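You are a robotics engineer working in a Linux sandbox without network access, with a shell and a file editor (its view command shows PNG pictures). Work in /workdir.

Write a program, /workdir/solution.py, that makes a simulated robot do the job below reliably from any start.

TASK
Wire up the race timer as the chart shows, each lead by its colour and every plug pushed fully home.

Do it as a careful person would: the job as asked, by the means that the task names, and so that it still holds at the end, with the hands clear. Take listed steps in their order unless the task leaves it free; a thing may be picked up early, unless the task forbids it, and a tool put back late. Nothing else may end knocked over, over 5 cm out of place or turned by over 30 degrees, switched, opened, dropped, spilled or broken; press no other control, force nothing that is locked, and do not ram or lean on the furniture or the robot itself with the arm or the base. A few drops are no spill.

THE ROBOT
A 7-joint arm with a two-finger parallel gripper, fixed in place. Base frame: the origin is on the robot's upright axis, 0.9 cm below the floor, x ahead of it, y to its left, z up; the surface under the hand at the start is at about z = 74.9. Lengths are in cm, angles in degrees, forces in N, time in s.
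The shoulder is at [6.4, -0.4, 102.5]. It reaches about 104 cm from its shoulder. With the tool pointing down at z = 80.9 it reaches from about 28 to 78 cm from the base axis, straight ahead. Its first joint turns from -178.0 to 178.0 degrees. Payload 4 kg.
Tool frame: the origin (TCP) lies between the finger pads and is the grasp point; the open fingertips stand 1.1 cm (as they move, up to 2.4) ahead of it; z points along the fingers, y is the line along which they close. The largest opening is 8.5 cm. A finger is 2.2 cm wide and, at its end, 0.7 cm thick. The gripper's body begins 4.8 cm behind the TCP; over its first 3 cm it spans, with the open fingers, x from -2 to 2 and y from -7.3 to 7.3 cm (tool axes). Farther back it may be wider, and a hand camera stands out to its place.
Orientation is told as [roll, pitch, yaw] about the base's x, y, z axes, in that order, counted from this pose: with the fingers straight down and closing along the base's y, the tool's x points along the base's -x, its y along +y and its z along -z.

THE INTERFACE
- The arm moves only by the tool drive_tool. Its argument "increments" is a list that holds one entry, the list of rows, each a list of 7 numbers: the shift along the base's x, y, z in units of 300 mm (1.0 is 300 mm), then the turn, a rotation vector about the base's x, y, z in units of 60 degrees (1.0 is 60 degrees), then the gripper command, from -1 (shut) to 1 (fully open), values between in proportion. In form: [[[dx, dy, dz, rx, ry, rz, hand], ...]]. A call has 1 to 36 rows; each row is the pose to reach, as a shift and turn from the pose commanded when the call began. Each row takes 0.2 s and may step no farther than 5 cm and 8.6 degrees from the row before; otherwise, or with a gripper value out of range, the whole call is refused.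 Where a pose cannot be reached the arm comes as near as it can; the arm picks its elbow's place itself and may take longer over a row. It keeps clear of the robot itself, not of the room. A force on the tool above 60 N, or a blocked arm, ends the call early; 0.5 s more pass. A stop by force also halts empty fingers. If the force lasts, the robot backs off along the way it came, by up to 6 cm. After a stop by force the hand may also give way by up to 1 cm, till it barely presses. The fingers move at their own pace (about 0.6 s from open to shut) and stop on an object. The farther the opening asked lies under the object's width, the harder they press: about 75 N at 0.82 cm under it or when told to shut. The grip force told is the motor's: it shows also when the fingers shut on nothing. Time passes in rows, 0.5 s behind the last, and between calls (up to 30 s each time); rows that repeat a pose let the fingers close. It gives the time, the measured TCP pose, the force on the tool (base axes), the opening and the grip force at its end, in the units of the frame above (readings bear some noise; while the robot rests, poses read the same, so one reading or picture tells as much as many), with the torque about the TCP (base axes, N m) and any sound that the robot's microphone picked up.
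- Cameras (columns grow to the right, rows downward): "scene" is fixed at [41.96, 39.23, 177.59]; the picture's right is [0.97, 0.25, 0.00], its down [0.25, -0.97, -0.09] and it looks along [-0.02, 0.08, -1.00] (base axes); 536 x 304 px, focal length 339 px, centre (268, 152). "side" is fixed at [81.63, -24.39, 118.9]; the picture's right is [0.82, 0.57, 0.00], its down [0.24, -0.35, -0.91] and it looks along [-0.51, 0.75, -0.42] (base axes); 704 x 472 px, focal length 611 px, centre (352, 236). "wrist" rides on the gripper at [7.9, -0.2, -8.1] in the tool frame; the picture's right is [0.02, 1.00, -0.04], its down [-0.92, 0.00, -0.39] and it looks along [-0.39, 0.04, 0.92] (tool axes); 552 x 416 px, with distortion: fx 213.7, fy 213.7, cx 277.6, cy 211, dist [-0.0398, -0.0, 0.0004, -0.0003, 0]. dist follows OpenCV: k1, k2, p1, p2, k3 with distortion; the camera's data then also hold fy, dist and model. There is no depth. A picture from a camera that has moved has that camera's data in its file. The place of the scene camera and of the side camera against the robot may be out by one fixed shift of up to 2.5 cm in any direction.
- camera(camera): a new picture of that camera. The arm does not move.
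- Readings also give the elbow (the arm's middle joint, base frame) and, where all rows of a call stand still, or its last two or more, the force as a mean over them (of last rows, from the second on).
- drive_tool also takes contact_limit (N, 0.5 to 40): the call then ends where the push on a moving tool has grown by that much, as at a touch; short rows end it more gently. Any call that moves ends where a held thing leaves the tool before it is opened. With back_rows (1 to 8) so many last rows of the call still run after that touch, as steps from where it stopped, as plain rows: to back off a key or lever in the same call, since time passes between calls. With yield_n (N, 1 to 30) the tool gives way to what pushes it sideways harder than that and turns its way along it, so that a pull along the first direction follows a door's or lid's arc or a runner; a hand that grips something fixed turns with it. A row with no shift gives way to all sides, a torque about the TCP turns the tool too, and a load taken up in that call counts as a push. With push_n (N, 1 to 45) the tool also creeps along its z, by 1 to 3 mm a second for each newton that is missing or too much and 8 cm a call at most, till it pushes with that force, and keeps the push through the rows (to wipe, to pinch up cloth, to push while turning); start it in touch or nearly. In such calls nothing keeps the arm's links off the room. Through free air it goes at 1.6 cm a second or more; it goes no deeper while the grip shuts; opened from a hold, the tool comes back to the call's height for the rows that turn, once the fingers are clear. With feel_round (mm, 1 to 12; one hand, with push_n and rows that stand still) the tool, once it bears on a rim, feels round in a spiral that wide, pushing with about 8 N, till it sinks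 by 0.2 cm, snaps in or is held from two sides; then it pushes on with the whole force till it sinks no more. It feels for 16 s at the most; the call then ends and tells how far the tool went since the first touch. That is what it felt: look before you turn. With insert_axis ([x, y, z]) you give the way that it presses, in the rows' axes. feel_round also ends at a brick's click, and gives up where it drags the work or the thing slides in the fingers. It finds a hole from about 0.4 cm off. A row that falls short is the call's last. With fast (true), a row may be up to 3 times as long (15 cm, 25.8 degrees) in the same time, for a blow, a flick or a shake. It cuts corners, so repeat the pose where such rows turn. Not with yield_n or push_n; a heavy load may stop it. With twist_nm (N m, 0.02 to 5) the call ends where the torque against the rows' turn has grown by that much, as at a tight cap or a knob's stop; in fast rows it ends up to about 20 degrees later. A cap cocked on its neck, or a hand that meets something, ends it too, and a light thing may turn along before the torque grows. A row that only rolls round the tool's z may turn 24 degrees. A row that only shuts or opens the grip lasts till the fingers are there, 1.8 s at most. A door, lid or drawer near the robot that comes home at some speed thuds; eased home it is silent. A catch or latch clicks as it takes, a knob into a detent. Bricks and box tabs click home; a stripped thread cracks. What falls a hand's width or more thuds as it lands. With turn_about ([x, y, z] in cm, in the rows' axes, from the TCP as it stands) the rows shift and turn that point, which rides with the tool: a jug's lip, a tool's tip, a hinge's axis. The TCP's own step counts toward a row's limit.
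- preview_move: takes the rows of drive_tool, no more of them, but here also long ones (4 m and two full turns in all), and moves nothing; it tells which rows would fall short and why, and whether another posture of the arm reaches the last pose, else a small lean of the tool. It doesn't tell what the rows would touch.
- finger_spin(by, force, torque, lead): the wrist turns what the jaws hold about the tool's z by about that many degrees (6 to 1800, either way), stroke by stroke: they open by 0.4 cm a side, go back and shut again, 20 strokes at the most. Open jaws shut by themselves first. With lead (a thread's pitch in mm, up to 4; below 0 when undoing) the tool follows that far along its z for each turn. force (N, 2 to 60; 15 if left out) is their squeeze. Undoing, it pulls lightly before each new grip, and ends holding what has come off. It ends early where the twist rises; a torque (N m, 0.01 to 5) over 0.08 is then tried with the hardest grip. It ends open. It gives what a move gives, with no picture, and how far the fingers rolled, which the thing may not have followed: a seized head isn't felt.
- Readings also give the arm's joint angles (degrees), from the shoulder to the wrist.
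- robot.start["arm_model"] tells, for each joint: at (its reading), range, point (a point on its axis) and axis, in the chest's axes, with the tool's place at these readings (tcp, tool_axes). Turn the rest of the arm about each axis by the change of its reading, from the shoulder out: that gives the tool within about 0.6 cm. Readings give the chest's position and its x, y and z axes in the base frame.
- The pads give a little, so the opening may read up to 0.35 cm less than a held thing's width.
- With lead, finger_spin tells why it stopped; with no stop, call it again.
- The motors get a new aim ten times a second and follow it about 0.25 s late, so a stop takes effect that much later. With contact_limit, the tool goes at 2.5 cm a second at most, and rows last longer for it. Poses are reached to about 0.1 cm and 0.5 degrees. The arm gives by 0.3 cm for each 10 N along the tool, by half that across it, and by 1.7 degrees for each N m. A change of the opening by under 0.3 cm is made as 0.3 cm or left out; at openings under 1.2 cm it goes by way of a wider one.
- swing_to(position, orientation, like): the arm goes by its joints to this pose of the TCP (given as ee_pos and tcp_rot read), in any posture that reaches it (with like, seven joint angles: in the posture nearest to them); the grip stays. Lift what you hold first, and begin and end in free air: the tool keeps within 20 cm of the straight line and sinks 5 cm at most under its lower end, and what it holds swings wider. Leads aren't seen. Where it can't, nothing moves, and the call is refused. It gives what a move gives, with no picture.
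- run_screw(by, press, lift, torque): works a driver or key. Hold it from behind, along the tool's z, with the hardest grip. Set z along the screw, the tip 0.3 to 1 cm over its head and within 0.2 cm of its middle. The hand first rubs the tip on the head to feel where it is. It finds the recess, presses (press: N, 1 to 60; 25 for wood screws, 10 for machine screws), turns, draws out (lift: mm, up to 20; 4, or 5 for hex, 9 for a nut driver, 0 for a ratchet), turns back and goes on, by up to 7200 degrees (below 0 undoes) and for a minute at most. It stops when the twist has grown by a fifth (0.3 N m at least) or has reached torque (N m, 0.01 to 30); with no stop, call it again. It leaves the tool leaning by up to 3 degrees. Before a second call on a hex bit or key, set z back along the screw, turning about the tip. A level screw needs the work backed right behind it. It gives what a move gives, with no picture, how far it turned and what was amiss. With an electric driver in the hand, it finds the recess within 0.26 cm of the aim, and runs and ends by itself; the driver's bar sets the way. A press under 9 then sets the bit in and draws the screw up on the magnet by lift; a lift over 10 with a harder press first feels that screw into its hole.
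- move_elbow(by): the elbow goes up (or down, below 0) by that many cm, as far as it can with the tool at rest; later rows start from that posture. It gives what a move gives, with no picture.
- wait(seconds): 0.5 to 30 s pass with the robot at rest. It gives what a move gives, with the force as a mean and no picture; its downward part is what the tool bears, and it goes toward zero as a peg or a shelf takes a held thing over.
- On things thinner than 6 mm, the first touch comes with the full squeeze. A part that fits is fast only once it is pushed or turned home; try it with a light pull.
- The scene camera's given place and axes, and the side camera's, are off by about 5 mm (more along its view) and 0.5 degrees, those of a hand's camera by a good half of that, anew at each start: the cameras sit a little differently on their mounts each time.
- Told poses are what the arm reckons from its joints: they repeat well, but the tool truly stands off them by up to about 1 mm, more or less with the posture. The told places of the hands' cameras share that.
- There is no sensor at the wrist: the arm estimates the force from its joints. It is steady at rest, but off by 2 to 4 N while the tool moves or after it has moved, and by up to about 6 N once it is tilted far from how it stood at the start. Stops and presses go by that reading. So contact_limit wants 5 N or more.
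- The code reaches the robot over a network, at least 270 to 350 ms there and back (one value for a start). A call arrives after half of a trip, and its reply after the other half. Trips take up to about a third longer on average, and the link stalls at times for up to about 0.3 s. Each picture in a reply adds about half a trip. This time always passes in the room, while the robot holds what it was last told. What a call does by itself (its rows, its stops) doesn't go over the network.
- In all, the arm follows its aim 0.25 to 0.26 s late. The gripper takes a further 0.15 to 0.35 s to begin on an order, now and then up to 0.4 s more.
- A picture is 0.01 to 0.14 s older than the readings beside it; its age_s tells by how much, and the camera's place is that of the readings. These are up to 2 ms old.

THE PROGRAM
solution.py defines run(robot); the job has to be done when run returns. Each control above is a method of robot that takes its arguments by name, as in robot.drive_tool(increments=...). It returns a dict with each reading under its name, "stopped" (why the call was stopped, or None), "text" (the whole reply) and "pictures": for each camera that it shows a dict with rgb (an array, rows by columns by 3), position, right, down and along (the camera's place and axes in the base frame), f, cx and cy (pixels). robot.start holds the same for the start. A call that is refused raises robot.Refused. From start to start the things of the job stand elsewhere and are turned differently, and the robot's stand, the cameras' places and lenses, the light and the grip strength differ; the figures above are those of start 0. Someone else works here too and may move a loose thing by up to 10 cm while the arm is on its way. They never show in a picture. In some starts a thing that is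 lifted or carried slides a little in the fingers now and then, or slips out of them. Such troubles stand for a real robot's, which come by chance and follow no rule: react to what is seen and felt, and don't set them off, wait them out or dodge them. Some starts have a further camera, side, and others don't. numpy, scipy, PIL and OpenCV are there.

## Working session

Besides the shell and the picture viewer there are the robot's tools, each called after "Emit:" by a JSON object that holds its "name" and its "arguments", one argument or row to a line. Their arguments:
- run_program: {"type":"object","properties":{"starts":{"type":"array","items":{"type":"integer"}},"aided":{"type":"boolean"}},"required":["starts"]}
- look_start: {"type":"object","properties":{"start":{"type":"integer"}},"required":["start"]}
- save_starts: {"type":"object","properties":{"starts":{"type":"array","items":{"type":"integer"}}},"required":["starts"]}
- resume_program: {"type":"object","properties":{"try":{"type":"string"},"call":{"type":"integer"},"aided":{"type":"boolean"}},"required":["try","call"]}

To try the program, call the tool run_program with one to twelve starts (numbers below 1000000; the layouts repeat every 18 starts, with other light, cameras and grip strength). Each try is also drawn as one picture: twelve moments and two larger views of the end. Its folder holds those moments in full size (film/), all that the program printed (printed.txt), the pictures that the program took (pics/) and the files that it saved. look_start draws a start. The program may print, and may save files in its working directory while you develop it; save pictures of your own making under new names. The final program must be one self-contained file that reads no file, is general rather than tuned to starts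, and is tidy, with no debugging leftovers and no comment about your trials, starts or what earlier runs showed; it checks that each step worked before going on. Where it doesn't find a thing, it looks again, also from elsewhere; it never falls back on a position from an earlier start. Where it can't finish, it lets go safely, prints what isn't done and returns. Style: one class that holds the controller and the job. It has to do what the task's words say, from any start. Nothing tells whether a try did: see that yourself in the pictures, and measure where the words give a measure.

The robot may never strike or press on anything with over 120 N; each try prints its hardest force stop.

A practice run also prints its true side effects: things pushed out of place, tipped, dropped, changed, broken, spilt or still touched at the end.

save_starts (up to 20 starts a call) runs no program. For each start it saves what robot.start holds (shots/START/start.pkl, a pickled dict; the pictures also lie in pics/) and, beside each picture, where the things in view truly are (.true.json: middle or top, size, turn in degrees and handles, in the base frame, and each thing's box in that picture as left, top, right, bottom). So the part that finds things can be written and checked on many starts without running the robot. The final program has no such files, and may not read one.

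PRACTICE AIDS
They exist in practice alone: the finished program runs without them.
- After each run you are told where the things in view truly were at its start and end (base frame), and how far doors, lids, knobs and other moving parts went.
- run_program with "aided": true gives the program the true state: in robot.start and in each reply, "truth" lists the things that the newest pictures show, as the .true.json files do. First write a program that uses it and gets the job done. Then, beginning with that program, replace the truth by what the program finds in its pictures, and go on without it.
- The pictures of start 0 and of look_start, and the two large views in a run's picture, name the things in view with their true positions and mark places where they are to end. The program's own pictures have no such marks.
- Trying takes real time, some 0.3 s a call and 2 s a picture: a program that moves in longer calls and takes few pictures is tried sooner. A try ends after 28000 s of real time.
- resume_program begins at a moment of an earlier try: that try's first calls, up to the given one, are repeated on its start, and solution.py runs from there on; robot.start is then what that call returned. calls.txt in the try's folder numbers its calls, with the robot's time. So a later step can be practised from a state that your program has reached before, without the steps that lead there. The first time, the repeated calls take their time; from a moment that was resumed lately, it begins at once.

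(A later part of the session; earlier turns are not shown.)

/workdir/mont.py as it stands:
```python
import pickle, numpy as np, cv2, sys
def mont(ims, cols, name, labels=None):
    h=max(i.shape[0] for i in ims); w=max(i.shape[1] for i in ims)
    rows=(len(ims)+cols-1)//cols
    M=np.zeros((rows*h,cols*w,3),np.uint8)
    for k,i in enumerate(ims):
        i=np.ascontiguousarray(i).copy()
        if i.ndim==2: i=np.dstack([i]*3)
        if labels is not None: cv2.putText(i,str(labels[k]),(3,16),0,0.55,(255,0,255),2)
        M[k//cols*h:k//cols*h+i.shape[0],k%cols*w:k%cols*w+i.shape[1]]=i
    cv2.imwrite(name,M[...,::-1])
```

View /workdir/v/a.png

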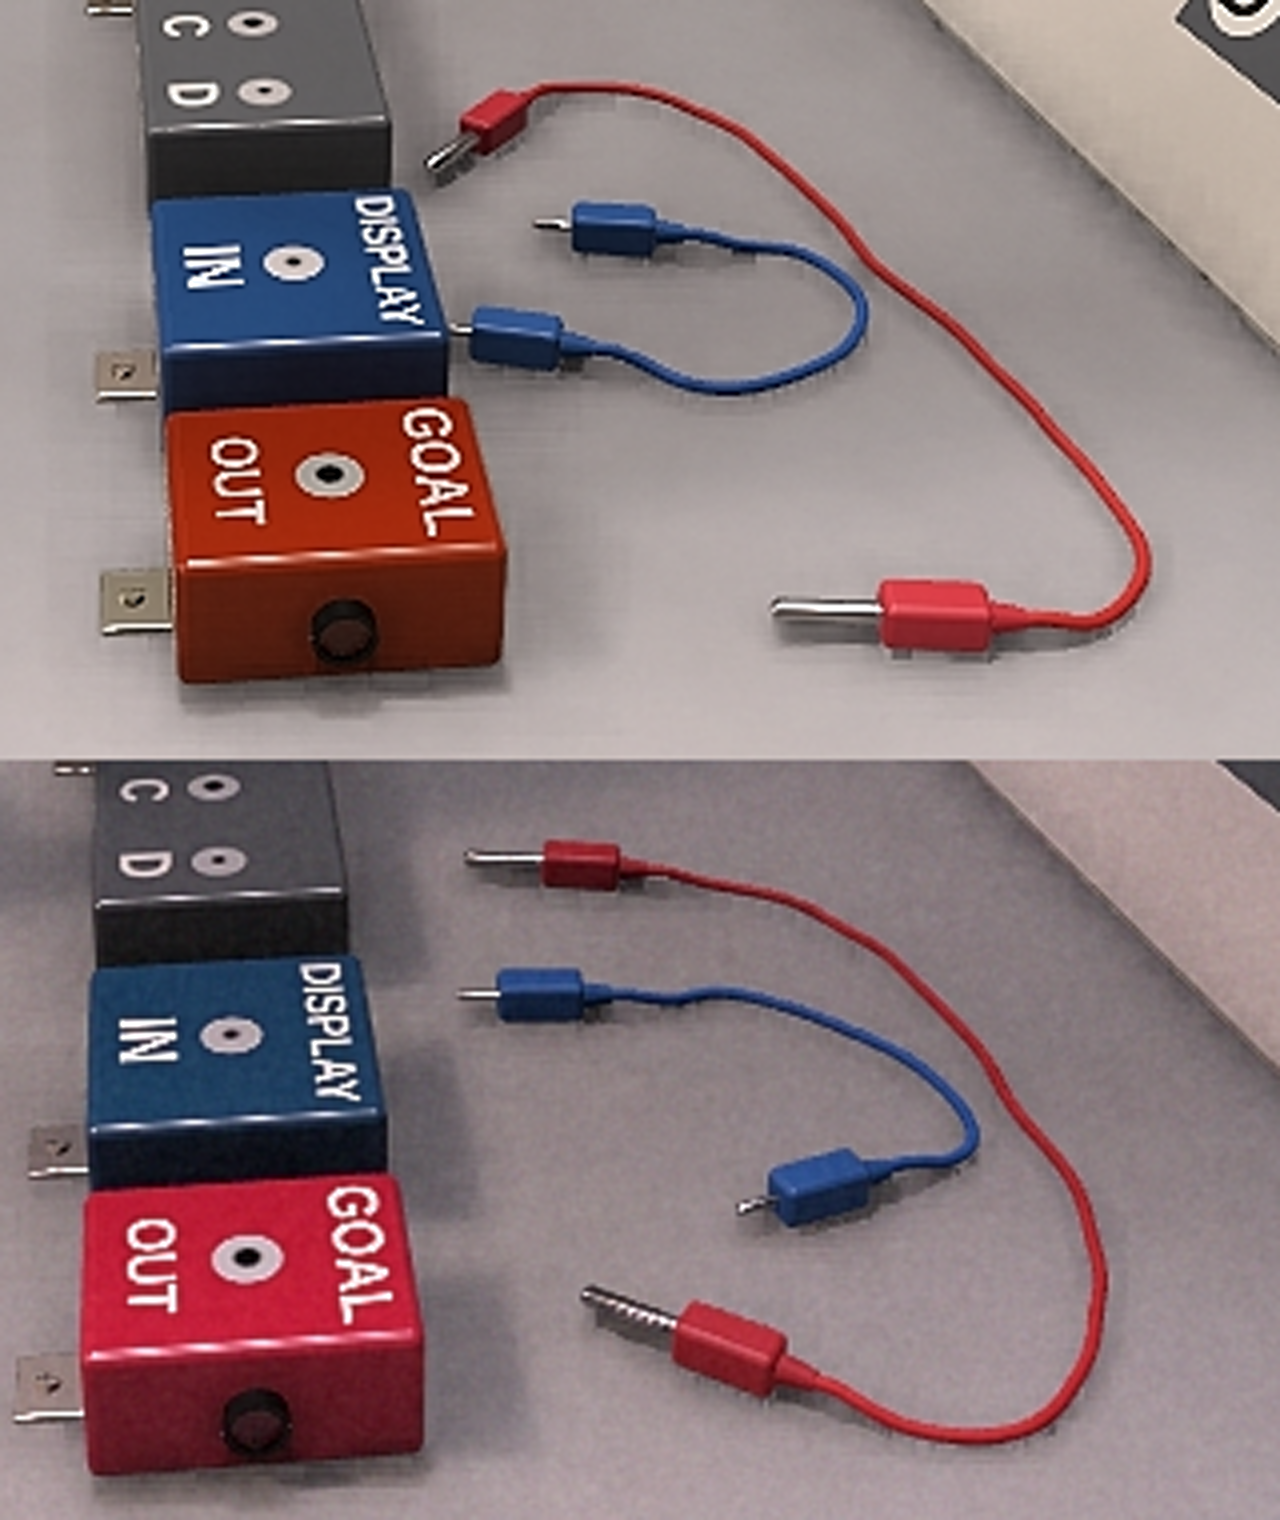

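View /workdir/v/wrist.png

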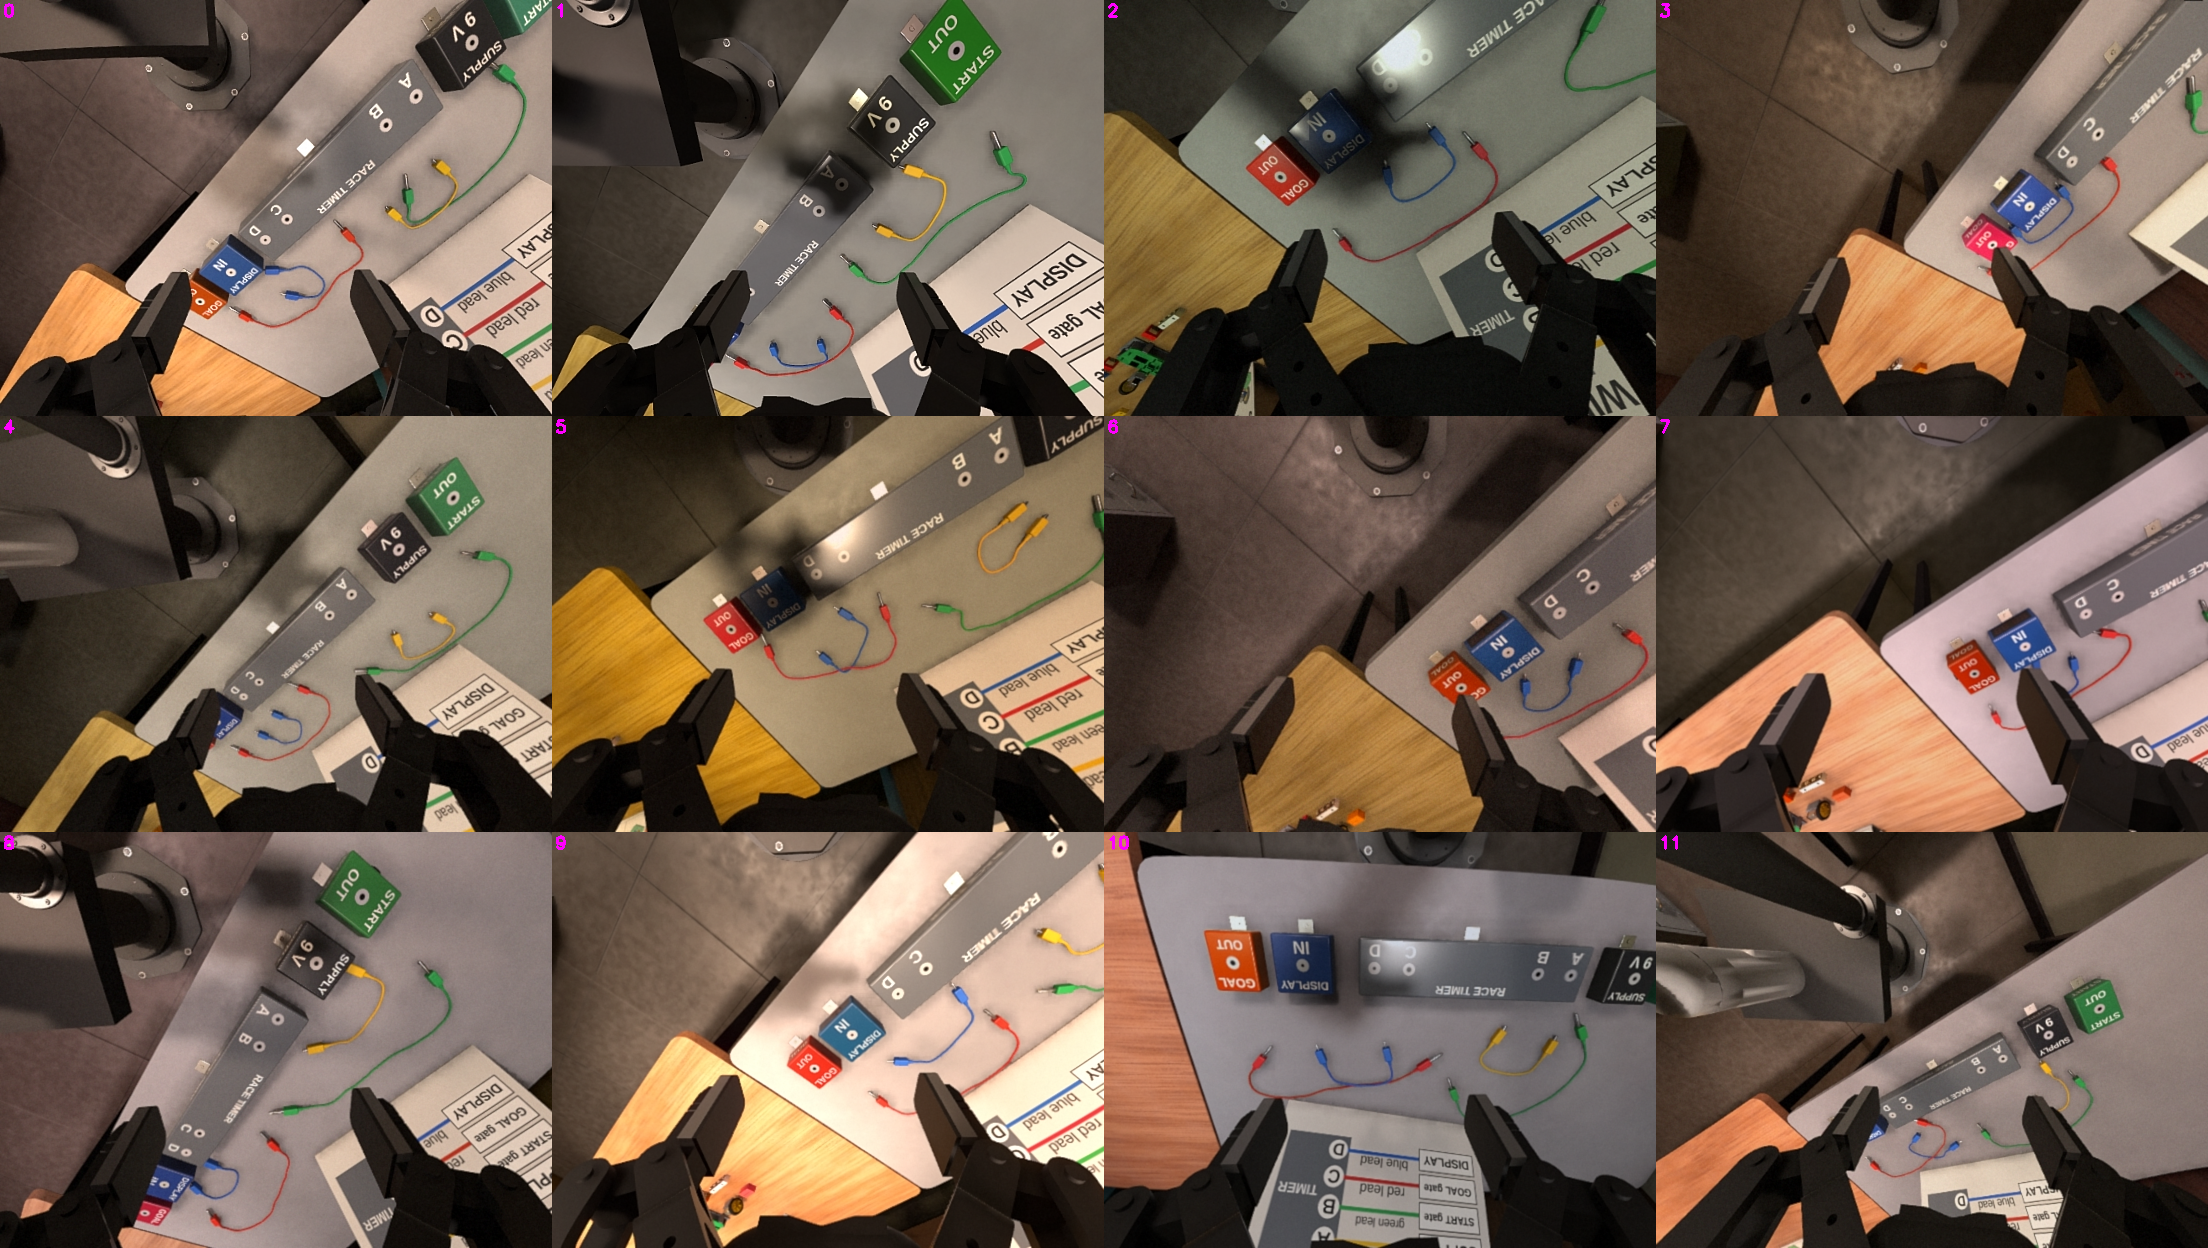

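```bash
cd /workdir; grep -o '"name": "wiring chart"[^}]*' shots/{1,2,12,14,17}/pics/*.true.json; cat > solution.py <<'E'
import numpy as np, pickle, time, os
from scipy.spatial.transform import Rotation as Rot
R0=np.diag([-1.,1,-1])
class J:
    def __init__(s,robot):
        s.r=robot; s.last=robot.start
        s.p=np.array(s.last['ee_pos'],float); s.R=s.meas()[1]; s.g=1.0; s.log=[]
    def meas(s):
        return np.array(s.last['ee_pos'],float), Rot.from_euler('xyz',s.last['tcp_rot'],degrees=True).as_matrix()@R0
    def move(s,p,R,g=None,**kw):
        g=s.g if g is None else g
        d=np.array(p)-s.p; rv=Rot.from_matrix(R@s.R.T).as_rotvec(degrees=True)
        n=int(max(np.linalg.norm(d)/4,np.linalg.norm(rv)/8))+1
        rows=[[*(d*k/n/30),*(rv*k/n/60),g] for k in range(1,n+1)]
        t=time.time()
        s.last=s.r.drive_tool(increments=[[[float(x) for x in r] for r in rows]],**kw)
        s.p=np.array(p,float); s.R=R; s.g=g
        print('move',np.round(p,2),n,'%.1fs'%(time.time()-t),list(s.last['pictures']),s.last['text'])
    def pic(s,c='wrist'):
        t=time.time()
        r=s.r.camera(camera=c); s.log.append(r); print('pic %.1f'%(time.time()-t),list(r.keys()),r['text'])
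def run(robot):
    print(os.getcwd())
    j=J(robot)
    T=robot.start['truth']; print(T)
    T=T['things'] if isinstance(T,dict) else T
    P={c:np.mean([t['centre'] for t in T if t['name']==c+' plug'],0) for c in ['red','green','blue','yellow']}
    u=P['green']+P['yellow']-P['red']-P['blue']; u[2]=0; u/=np.linalg.norm(u); v=np.array([u[1],-u[0],0])
    c=sum(P.values())/4
    R=Rot.from_euler('z',np.arctan2(v[1],v[0])).as_matrix()@R0
    for a,b,h in [(0,-8,32),(-22,-8,18),(-22,-14,12),(-22,2,10),(0,-8,18),(22,-8,18),(22,-14,12),(22,0,10)]:
        j.move(c+a*u+b*v+[0,0,h],R); j.pic()
        if a==-22: j.pic('side')
    j.move(c-22*u-8*v+[0,0,15],R,-1); j.pic(); j.pic('side'); j.pic('scene')
    j.move(c-22*u-8*v+[0,0,15],Rot.from_euler('z',1.57).as_matrix()@R,-0.3); j.pic(); j.pic('side')
    print(robot.preview_move(increments=[[[2,0,0,0,0,0,1]]]))
    pickle.dump(j.log,open('log.pkl','wb'))
E
```

```text
shots/1/pics/000_scene.true.json:"name": "wiring chart", "centre": [46.0, 72.4, 88.2], "size": [44.8, 20.6, 28.3], "yaw": -39.0, "tilt": 0, "foot_top_z": [74.0, 102.3], "box": [247, 0, 421, 153]
shots/1/pics/000_side.true.json:"name": "wiring chart", "centre": [46.0, 72.4, 88.2], "size": [44.8, 20.6, 28.3], "yaw": -39.0, "tilt": 0, "foot_top_z": [74.0, 102.3], "box": [417, 54, 670, 293]
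shots/1/pics/000_wrist.true.json:"name": "wiring chart", "centre": [46.0, 72.4, 88.2], "size": [44.8, 20.6, 28.3], "yaw": -39.0, "tilt": 0, "foot_top_z": [74.0, 102.3], "box": [298, 204, 565, 433]
shots/2/pics/000_scene.true.json:"name": "wiring chart", "centre": [68.9, 48.0, 88.0], "size": [43.4, 19.9, 27.4], "yaw": -53.0, "tilt": 0, "foot_top_z": [74.3, 101.7], "box": [145, 0, 330, 150]
shots/2/pics/000_side.true.json:"name": "wiring chart", "centre": [68.9, 48.0, 88.0], "size": [43.4, 19.9, 27.4], "yaw": -53.0, "tilt": 0, "foot_top_z": [74.3, 101.7], "box": [438, 48, 704, 337]
shots/2/pics/000_wrist.true.json:"name": "wiring chart", "centre": [68.9, 48.0, 88.0], "size": [43.4, 19.9, 27.4], "yaw": -53.0, "tilt": 0, "foot_top_z": [74.3, 101.7], "box": [310, 91, 570, 423]
shots/12/pics/000_scene.true.json:"name": "wiring chart", "centre": [63.3, 44.6, 88.2], "size": [41.9, 19.2, 26.5], "yaw": -59.0, "tilt": 0, "foot_top_z": [75.0, 101.5], "box": [251, 176, 414, 304]
shots/12/pics/000_side.true.json:"name": "wiring chart", "centre": [63.3, 44.6, 88.2], "size": [41.9, 19.2, 26.5], "yaw": -59.0, "tilt": 0, "foot_top_z": [75.0, 101.5], "box": [406, 81, 679, 317]
shots/12/pics/000_wrist.true.json:"name": "wiring chart", "centre": [63.3, 44.6, 88.2], "size": [41.9, 19.2, 26.5], "yaw": -59.0, "tilt": 0, "foot_top_z": [75.0, 101.5], "box": [228, 154, 574, 445]
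shots/14/pics/000_scene.true.json:"name": "wiring chart", "centre": [78.6, 19.5, 88.2], "size": [44.2, 20.3, 27.9], "yaw": -83.0, "tilt": 0, "foot_top_z": [74.2, 102.1], "box": [40, 33, 167, 237]
shots/14/pics/000_side.true.json:"name": "wiring chart", "centre": [78.6, 19.5, 88.2], "size": [44.2, 20.3, 27.9], "yaw": -83.0, "tilt": 0, "foot_top_z": [74.2, 102.1], "box": [371, 73, 644, 295]
shots/14/pics/000_wrist.true.json:"name": "wiring chart", "centre": [78.6, 19.5, 88.2], "size": [44.2, 20.3, 27.9], "yaw": -83.0, "tilt": 0, "foot_top_z": [74.2, 102.1], "box": [284, 252, 605, 479]
shots/17/pics/000_scene.true.json:"name": "wiring chart", "centre": [44.8, 73.2, 88.1], "size": [45.3, 20.8, 28.6], "yaw": -49.0, "tilt": 0, "foot_top_z": [73.8, 102.4], "box": [198, 0, 385, 116]
shots/17/pics/000_side.true.json:"name": "wiring chart", "centre": [44.8, 73.2, 88.1], "size": [45.3, 20.8, 28.6], "yaw": -49.0, "tilt": 0, "foot_top_z": [73.8, 102.4], "box": [252, 381, 547, 472]
shots/17/pics/000_wrist.true.json:"name": "wiring chart", "centre": [44.8, 73.2, 88.1], "size": [45.3, 20.8, 28.6], "yaw": -49.0, "tilt": 0, "foot_top_z": [73.8, 102.4], "box": [307, 171, 568, 427]
```

Emit:
{"name": "run_program", "arguments": {
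  "starts": [0],
  "aided": true
}}

```text
start 0: the program ran to its end; ended at 34 s after 27 calls; force stops 0; side effects: none; picture: runs/002_start0/film.png
truly, at the start (base frame, cm): yellow timer lead middle [41.4, 62.5, 75.4]; yellow plug middle [33.5, 61.2, 75.7], turned -32.0 degrees; yellow plug middle [42.6, 54.3, 75.7], turned -38.0 degrees; green timer lead middle [33.8, 68.5, 75.2]; green plug middle [17.8, 66.8, 75.7], turned -24.0 degrees; green plug middle [38.0, 55.9, 75.7], turned -70.0 degrees; red timer lead middle [63.4, 40.7, 75.4]; red plug middle [68.0, 24.0, 75.7], turned -41.0 degrees; red plug middle [46.3, 45.2, 75.7], turned -46.0 degrees; blue timer lead middle [58.9, 39.5, 75.3]; blue plug middle [62.5, 35.3, 75.7], turned -13.0 degrees; blue plug middle [55.4, 30.9, 75.7], turned -1.0 degrees
truly, at the end (base frame, cm): yellow timer lead middle [41.4, 62.5, 75.4]; yellow plug middle [33.5, 61.2, 75.7], turned -32.0 degrees; yellow plug middle [42.6, 54.3, 75.7], turned -38.0 degrees; green timer lead middle [33.8, 68.5, 75.2]; green plug middle [17.8, 66.8, 75.7], turned -24.0 degrees; green plug middle [38.0, 55.9, 75.7], turned -70.0 degrees; red timer lead middle [63.4, 40.7, 75.4]; red plug middle [68.0, 24.0, 75.7], turned -41.0 degrees; red plug middle [46.3, 45.2, 75.7], turned -46.0 degrees; blue timer lead middle [58.9, 39.5, 75.3]; blue plug middle [62.5, 35.3, 75.7], turned -13.0 degrees; blue plug middle [55.4, 30.9, 75.7], turned -1.0 degrees
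rm can: row 4 (row 4: joint 6, 7 at its end (1 is at the shoulder); short by 0.1 cm and 4.0 degrees)
joints allow a turn about the tool's z of: [350.0, 0.0]
chest position: [0.0, -0.01, 102.49]
chest axes: [[1.0, 0.0, 0.0], [0.0, 1.0, 0.0], [0.0, 0.0, 1.0]]
pic 0.9 ['stopped', 'text', 'taken', 'truth', 'pictures'] taken
pic 1.0 ['stopped', 'text', 'taken', 'truth', 'pictures'] taken
{'stopped': None, 'text': 'would fall short: row 1 (row 1: joint 6, 7 at its end (1 is at the shoulder); short by 60.0 cm and 0.0 degrees; no clear posture reaches the last pose from here)', 'would fall short': 'row 1 (row 1: joint 6, 7 at its end (1 is at the shoulder); short by 60.0 cm and 0.0 degrees; no clear posture reaches the last pose from here)', 'truth': [{'name': 'yellow timer lead', 'centre': [41.4, 62.5, 75.4], 'corners': [[45.8, 59.3, 75.3], [37.2, 66.0, 75.3], [34.7, 63.2, 75.7], [44.0, 56.1, 75.7]], 'top_z': 75.7}, {'name': 'yellow plug', 'centre': [33.5, 61.2, 75.7], 'size': [1.5, 1.5, 4.9], 'yaw': -32.0, 'tilt': 90, 'foot_top_z': [74.9, 76.4]}, {'name': 'yellow plug', 'centre': [42.6, 54.3, 75.7], 'size': [1.5, 1.5, 4.9], 'yaw': -38.0, 'tilt': 90, 'foot_top_z': [74.9, 76.4]}, {'name': 'green timer lead', 'centre': [33.8, 68.5, 75.2], 'corners': [[44.5, 60.4, 75.2], [23.2, 74.6, 75.2], [19.1, 69.8, 75.7], [41.1, 57.1, 75.7]], 'top_z': 75.7}, {'name': 'green plug', 'centre': [17.8, 66.8, 75.7], 'size': [1.5, 1.5, 6.9], 'yaw': -24.0, 'tilt': 90, 'foot_top_z': [74.9, 76.4]}, {'name': 'green plug', 'centre': [38.0, 55.9, 75.7], 'size': [1.5, 1.5, 6.9], 'yaw': -70.0, 'tilt': 90, 'foot_top_z': [74.9, 76.4]}, {'name': 'red timer lead', 'centre': [63.4, 40.7, 75.4], 'corners': [[73.0, 31.2, 75.3], [52.5, 50.1, 75.2], [48.7, 47.5, 75.7], [70.1, 26.5, 75.7]], 'top_z': 75.7}, {'name': 'red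 plug', 'centre': [68.0, 24.0, 75.7], 'size': [1.5, 1.5, 6.9], 'yaw': -41.0, 'tilt': 90, 'foot_top_z': [74.9, 76.4]}, {'name': 'red plug', 'centre': [46.3, 45.2, 75.7], 'size': [1.5, 1.5, 6.9], 'yaw': -46.0, 'tilt': 90, 'foot_top_z': [74.9, 76.4]}, {'name': 'blue timer lead', 'centre': [58.9, 39.5, 75.3], 'corners': [[61.8, 42.6, 75.1], [55.0, 37.6, 75.2], [55.5, 33.3, 75.7], [63.1, 37.7, 75.7]], 'top_z': 75.7}, {'name': 'blue plug', 'centre': [62.5, 35.3, 75.7], 'size': [1.5, 1.5, 5.4], 'yaw': -13.0, 'tilt': 90, 'foot_top_z': [74.9, 76.4]}, {'name': 'blue plug', 'centre': [55.4, 30.9, 75.7], 'size': [1.5, 1.5, 5.4], 'yaw': -1.0, 'tilt': 90, 'foot_top_z': [74.9, 76.4]}], 'pictures': {}}
```

```bash
cd /workdir; ls -R runs | head -80; cat runs/002_start0/calls.txt; grep -v '^chest' runs/002_start0/printed.txt | cut -c1-300
```

```text
runs:
002_start0

runs/002_start0:
calls.txt
film
film.png
log.pkl
pics
printed.txt
solution.py

runs/002_start0/film:
00_0s.png
01_5s.png
02_5s.png
03_11s.png
04_18s.png
05_18s.png
06_24s.png
07_24s.png
08_29s.png
09_30s.png
10_30s.png
11_34s.png

runs/002_start0/pics:
000_scene.json
000_scene.png
000_side.json
000_side.png
000_wrist.json
000_wrist.png
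002_wrist.json
002_wrist.png
004_wrist.json
004_wrist.png
005_side.json
005_side.png
008_wrist.json
008_wrist.png
009_side.json
009_side.png
012_wrist.json
012_wrist.png
013_side.json
013_side.png
015_wrist.json
015_wrist.png
018_wrist.json
018_wrist.png
020_wrist.json
020_wrist.png
023_wrist.json
023_wrist.png
025_wrist.json
025_wrist.png
026_side.json
026_side.png
028_scene.json
028_scene.png
030_wrist.json
030_wrist.png
031_side.json
031_side.png
1 1.9 s drive_tool
2 2.2 s camera
3 4.6 s drive_tool
4 5.0 s camera
5 5.5 s camera
6 7.1 s drive_tool
7 7.4 s camera
8 7.9 s camera
9 10.7 s drive_tool
10 11.1 s camera
11 11.6 s camera
12 14.8 s drive_tool
13 15.2 s camera
14 18.1 s drive_tool
15 18.5 s camera
16 20.9 s drive_tool
17 21.2 s camera
18 23.7 s drive_tool
19 24.1 s camera
20 28.2 s drive_tool
21 28.6 s camera
22 29.1 s camera
23 29.6 s camera
24 32.9 s drive_tool
25 33.2 s camera
26 33.7 s camera
27 34.2 s preview_move
/workdir/runs/002_start0
[{'name': 'yellow timer lead', 'centre': [41.4, 62.5, 75.4], 'corners': [[45.8, 59.3, 75.3], [37.2, 66.0, 75.3], [34.7, 63.2, 75.7], [44.0, 56.1, 75.7]], 'top_z': 75.7}, {'name': 'yellow plug', 'centre': [33.5, 61.2, 75.7], 'size': [1.5, 1.5, 4.9], 'yaw': -32.0, 'tilt': 90, 'foot_top_z': [74.9, 76.4
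move [ 39.79  41.11 107.7 ] 6 1.2s [] time_s: 1.9
ee_pos: [39.82, 41.08, 107.77]
tcp_rot: [0.0, 0.1, 44.5]
wrist_force: [-0.3, 0.2, 0.7]
ft_torque: [-0.06, -0.21, 0.04]
grip_width: 8.51
gripper_force: 0.0
joint angles: [44.8, 31.8, -11.2, 58.0, 5.9, 90.8, 170.2]
elbow: [22.11, 15.19, 138.31]
joints allow a turn about the tool's z of: [360.0, -10.0]
pic 0.7 ['stopped', 'text', 'taken', 'truth', 'pictures'] taken
move [55.15 25.37 93.7 ] 7 1.6s [] time_s: 4.6
ee_pos: [55.18, 25.36, 93.72]
tcp_rot: [0.2, 0.0, 44.3]
wrist_force: [0.4, 0.1, -0.2]
ft_torque: [0.15, 0.02, 0.06]
grip_width: 8.51
gripper_force: 0.1
joint angles: [5.1, 45.5, -45.1, 71.4, 31.2, 75.3, 175.5]
elbow: [35.59, 1.91, 132.31]
joints allow a turn about the tool's z of: [360.0, -10.0]
pic 0.7 ['stopped', 'text', 'taken', 'truth', 'pictures'] taken
pic 0.8 ['stopped', 'text', 'taken', 'truth', 'pictures'] taken
move [50.86 21.18 87.7 ] 3 1.1s [] time_s: 7.1
ee_pos: [50.84, 21.15, 87.74]
tcp_rot: [0.0, -0.1, 44.3]
wrist_force: [-1.7, -0.3, -0.9]
ft_torque: [0.16, -0.31, 0.02]
grip_width: 8.51
gripper_force: 0.1
joint angles: [-4.4, 46.0, -52.2, 89.7, 39.2, 64.0, 167.2]
elbow: [35.8, -3.11, 132.1]
joints allow a turn about the tool's z of: [360.0, -20.0]
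pic 0.8 ['stopped', 'text', 'taken', 'truth', 'pictures'] taken
pic 0.9 ['stopped', 'text', 'taken', 'truth', 'pictures'] taken
move [62.31 32.35 85.7 ] 5 1.7s [] time_s: 10.7
ee_pos: [62.37, 32.3, 85.81]
tcp_rot: [0.1, 0.0, 44.3]
wrist_force: [0.2, -0.4, -0.2]
ft_torque: [0.14, 0.04, -0.03]
grip_width: 8.51
gripper_force: 0.1
joint angles: [14.4, 63.3, -47.0, 49.8, 41.5, 79.9, 175.4]
elbow: [42.39, 8.61, 121.8]
joints allow a turn about the tool's z of: [360.0, 0.0]
pic 0.8 ['stopped', 'text', 'taken', 'truth', 'pictures'] taken
pic 0.7 ['stopped', 'text', 'taken', 'truth', 'pictures'] taken
move [39.79 41.11 93.7 ] 7 1.9s [] time_s: 14.8
ee_pos: [39.81, 41.16, 93.55]
tcp_rot: [0.0, 0.0, 44.3]
wrist_force: [-0.5, 0.2, -0.1]
ft_torque: [-0.1, -0.15, -0.01]
grip_width: 8.51
gripper_force: 0.0
joint angles: [24.5, 45.0, -50.9, 76.4, 34.7, 74.5, 148.3]
elbow: [33.1, 11.51, 132.63]
joints allow a turn about the tool's z of: [360.0, -40.0]
pic 0.7 ['stopped', 'text', 'taken', 'truth', 'pictures'] taken
move [24.42 56.86 93.7 ] 6 1.9s [] time_s: 18.1
ee_pos: [24.54, 56.82, 93.71]
tcp_rot: [0.0, 0.0, 44.3]
wrist_force: [0.1, 0.2, -0.9]
ft_torque: [-0.12, -0.09, -0.07]
grip_width: 8.51
gripper_force: 0.1
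joint angles: [52.9, 51.8, -47.0, 59.2, 35.5, 81.7, 132.0]
elbow: [26.37, 25.71, 128.89]
joints allow a turn about the tool's z of: [340.0, -50.0]
pic 1.0 ['stopped', 'text', 'taken', 'truth', 'pictures'] taken
move [20.13 52.67 87.7 ] 3 1.5s [] time_s: 20.9
ee_pos: [20.19, 52.67, 87.66]
tcp_rot: [0.0, 0.0, 44.3]
wrist_force: [0.8, -0.9, 0.4]
ft_torque: [0.21, -0.01, -0.01]
grip_width: 8.51
gripper_force: 0.0
joint angles: [51.0, 49.4, -46.6, 78.4, 36.7, 67.6, 122.9]
elbow: [26.54, 24.1, 130.2]
joints allow a turn about the tool's z of: [360.0, -60.0]
pic 0.7 ['stopped', 'text', 'taken', 'truth', 'pictures'] taken
move [30.15 62.45 85.7 ] 4 1.7s [] time_s: 23.7
ee_pos: [30.17, 62.37, 85.79]
tcp_rot: [0.0, 0.0, 44.3]
wrist_force: [-0.7, -1.6, 1.0]
ft_torque: [0.22, -0.13, -0.01]
grip_width: 8.51
gripper_force: 0.0
joint angles: [56.4, 65.1, -43.3, 42.5, 38.9, 82.2, 140.0]
elbow: [27.59, 31.3, 120.61]
joints allow a turn about the tool's z of: [340.0, -40.0]
pic 1.0 ['stopped', 'text', 'taken', 'truth', 'pictures'] taken
move [55.15 25.37 90.7 ] 12 3.6s [] time_s: 28.2
ee_pos: [55.15, 25.42, 90.73]
tcp_rot: [0.1, 0.0, 44.4]
wrist_force: [-0.2, -1.1, 0.4]
ft_torque: [0.25, -0.15, -0.01]
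grip_width: 0.0
gripper_force: 55.3
joint angles: [2.6, 49.5, -50.9, 74.1, 37.9, 73.5, 170.8]
elbow: [37.7, 0.69, 130.2]
joints allow a turn about the tool's z of: [360.0, -10.0]
pic 0.9 ['stopped', 'text', 'taken', 'truth', 'pictures'] taken
pic 1.0 ['stopped', 'text', 'taken', 'truth', 'pictures'] taken
pic 0.8 ['stopped', 'text', 'taken', 'truth', 'pictures'] taken
move [55.15 25.37 90.7 ] 12 2.8s [] time_s: 32.9
ee_pos: [55.07, 25.32, 90.7]
tcp_rot: [0.0, -0.2, 70.4]
wrist_force: [-0.2, -0.2, -0.3]
ft_torque: [-0.02, -0.08, -0.09]
grip_width: 3.0
gripper_force: 0.1
joint angles: [-0.1, 84.8, -116.6, 74.4, 92.2, 116.8, 175.5]
elbow: [47.9, -1.49, 106.79]
out of reach, approached as far as the arm can: row 4 (row 4: joint 6, 7 at its end (1 is at the shoulder); short by 0.1 cm and 4.0 degrees)
joints allow a turn about the tool's z of: [350.0, 0.0]
pic 0.9 ['stopped', 'text', 'taken', 'truth', 'pictures'] taken
pic 1.0 ['stopped', 'text', 'taken', 'truth', 'pictures'] taken
{'stopped': None, 'text': 'would fall short: row 1 (row 1: joint 6, 7 at its end (1 is at the shoulder); short by 60.0 cm and 0.0 degrees; no clear posture reaches the last pose from here)', 'would fall short': 'row 1 (row 1: joint 6, 7 at its end (1 is at the shoulder); short by 60.0 cm and 0.0 deg
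```

View /workdir/runs/002_start0/film.png

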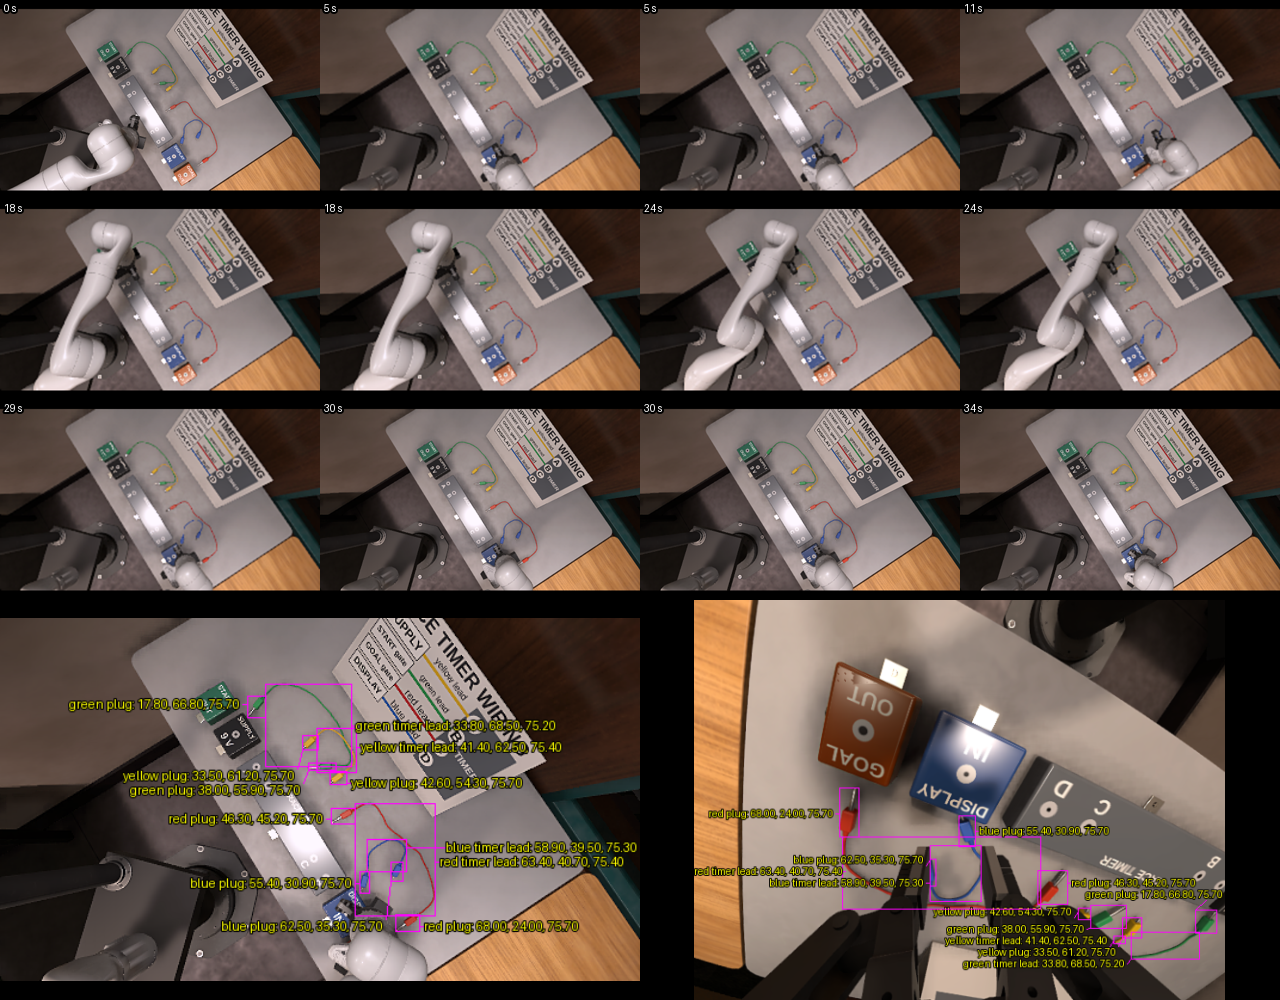

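```bash
cd /workdir; python3 -c "
from mont import *
L=pickle.load(open('runs/002_start0/log.pkl','rb'))
W=[r['pictures']['wrist'] for r in L if 'wrist' in r['pictures']]
mont([w['rgb'] for w in W[:9]],3,'v/a.png',range(20))
print({k:v for k,v in W[2].items() if k!='rgb'})
mont([cv2.resize(W[k]['rgb'][60:330,100:450],None,fx=3,fy=3,interpolation=cv2.INTER_CUBIC) for k in (2,3,6,7)],2,'v/b.png')
S=[r['pictures']['side'] for r in L if 'side' in r['pictures']]
mont([w['rgb'] for w in S],3,'v/c.png',range(20))
"
```

```text
{'position': array([45.34, 15.52, 95.75]), 'right': array([-0.7094,  0.7037,  0.04  ]), 'down': array([0.6585, 0.6416, 0.3933]), 'along': array([ 0.2511,  0.3054, -0.9186]), 'f': 213.7, 'cx': 277.6, 'cy': 211.0, 'fy': 213.7, 'dist': array([-0.0398, -0.    ,  0.0004, -0.0003,  0.    ]), 'model': 'radial', 'age_s': 0.117}
```

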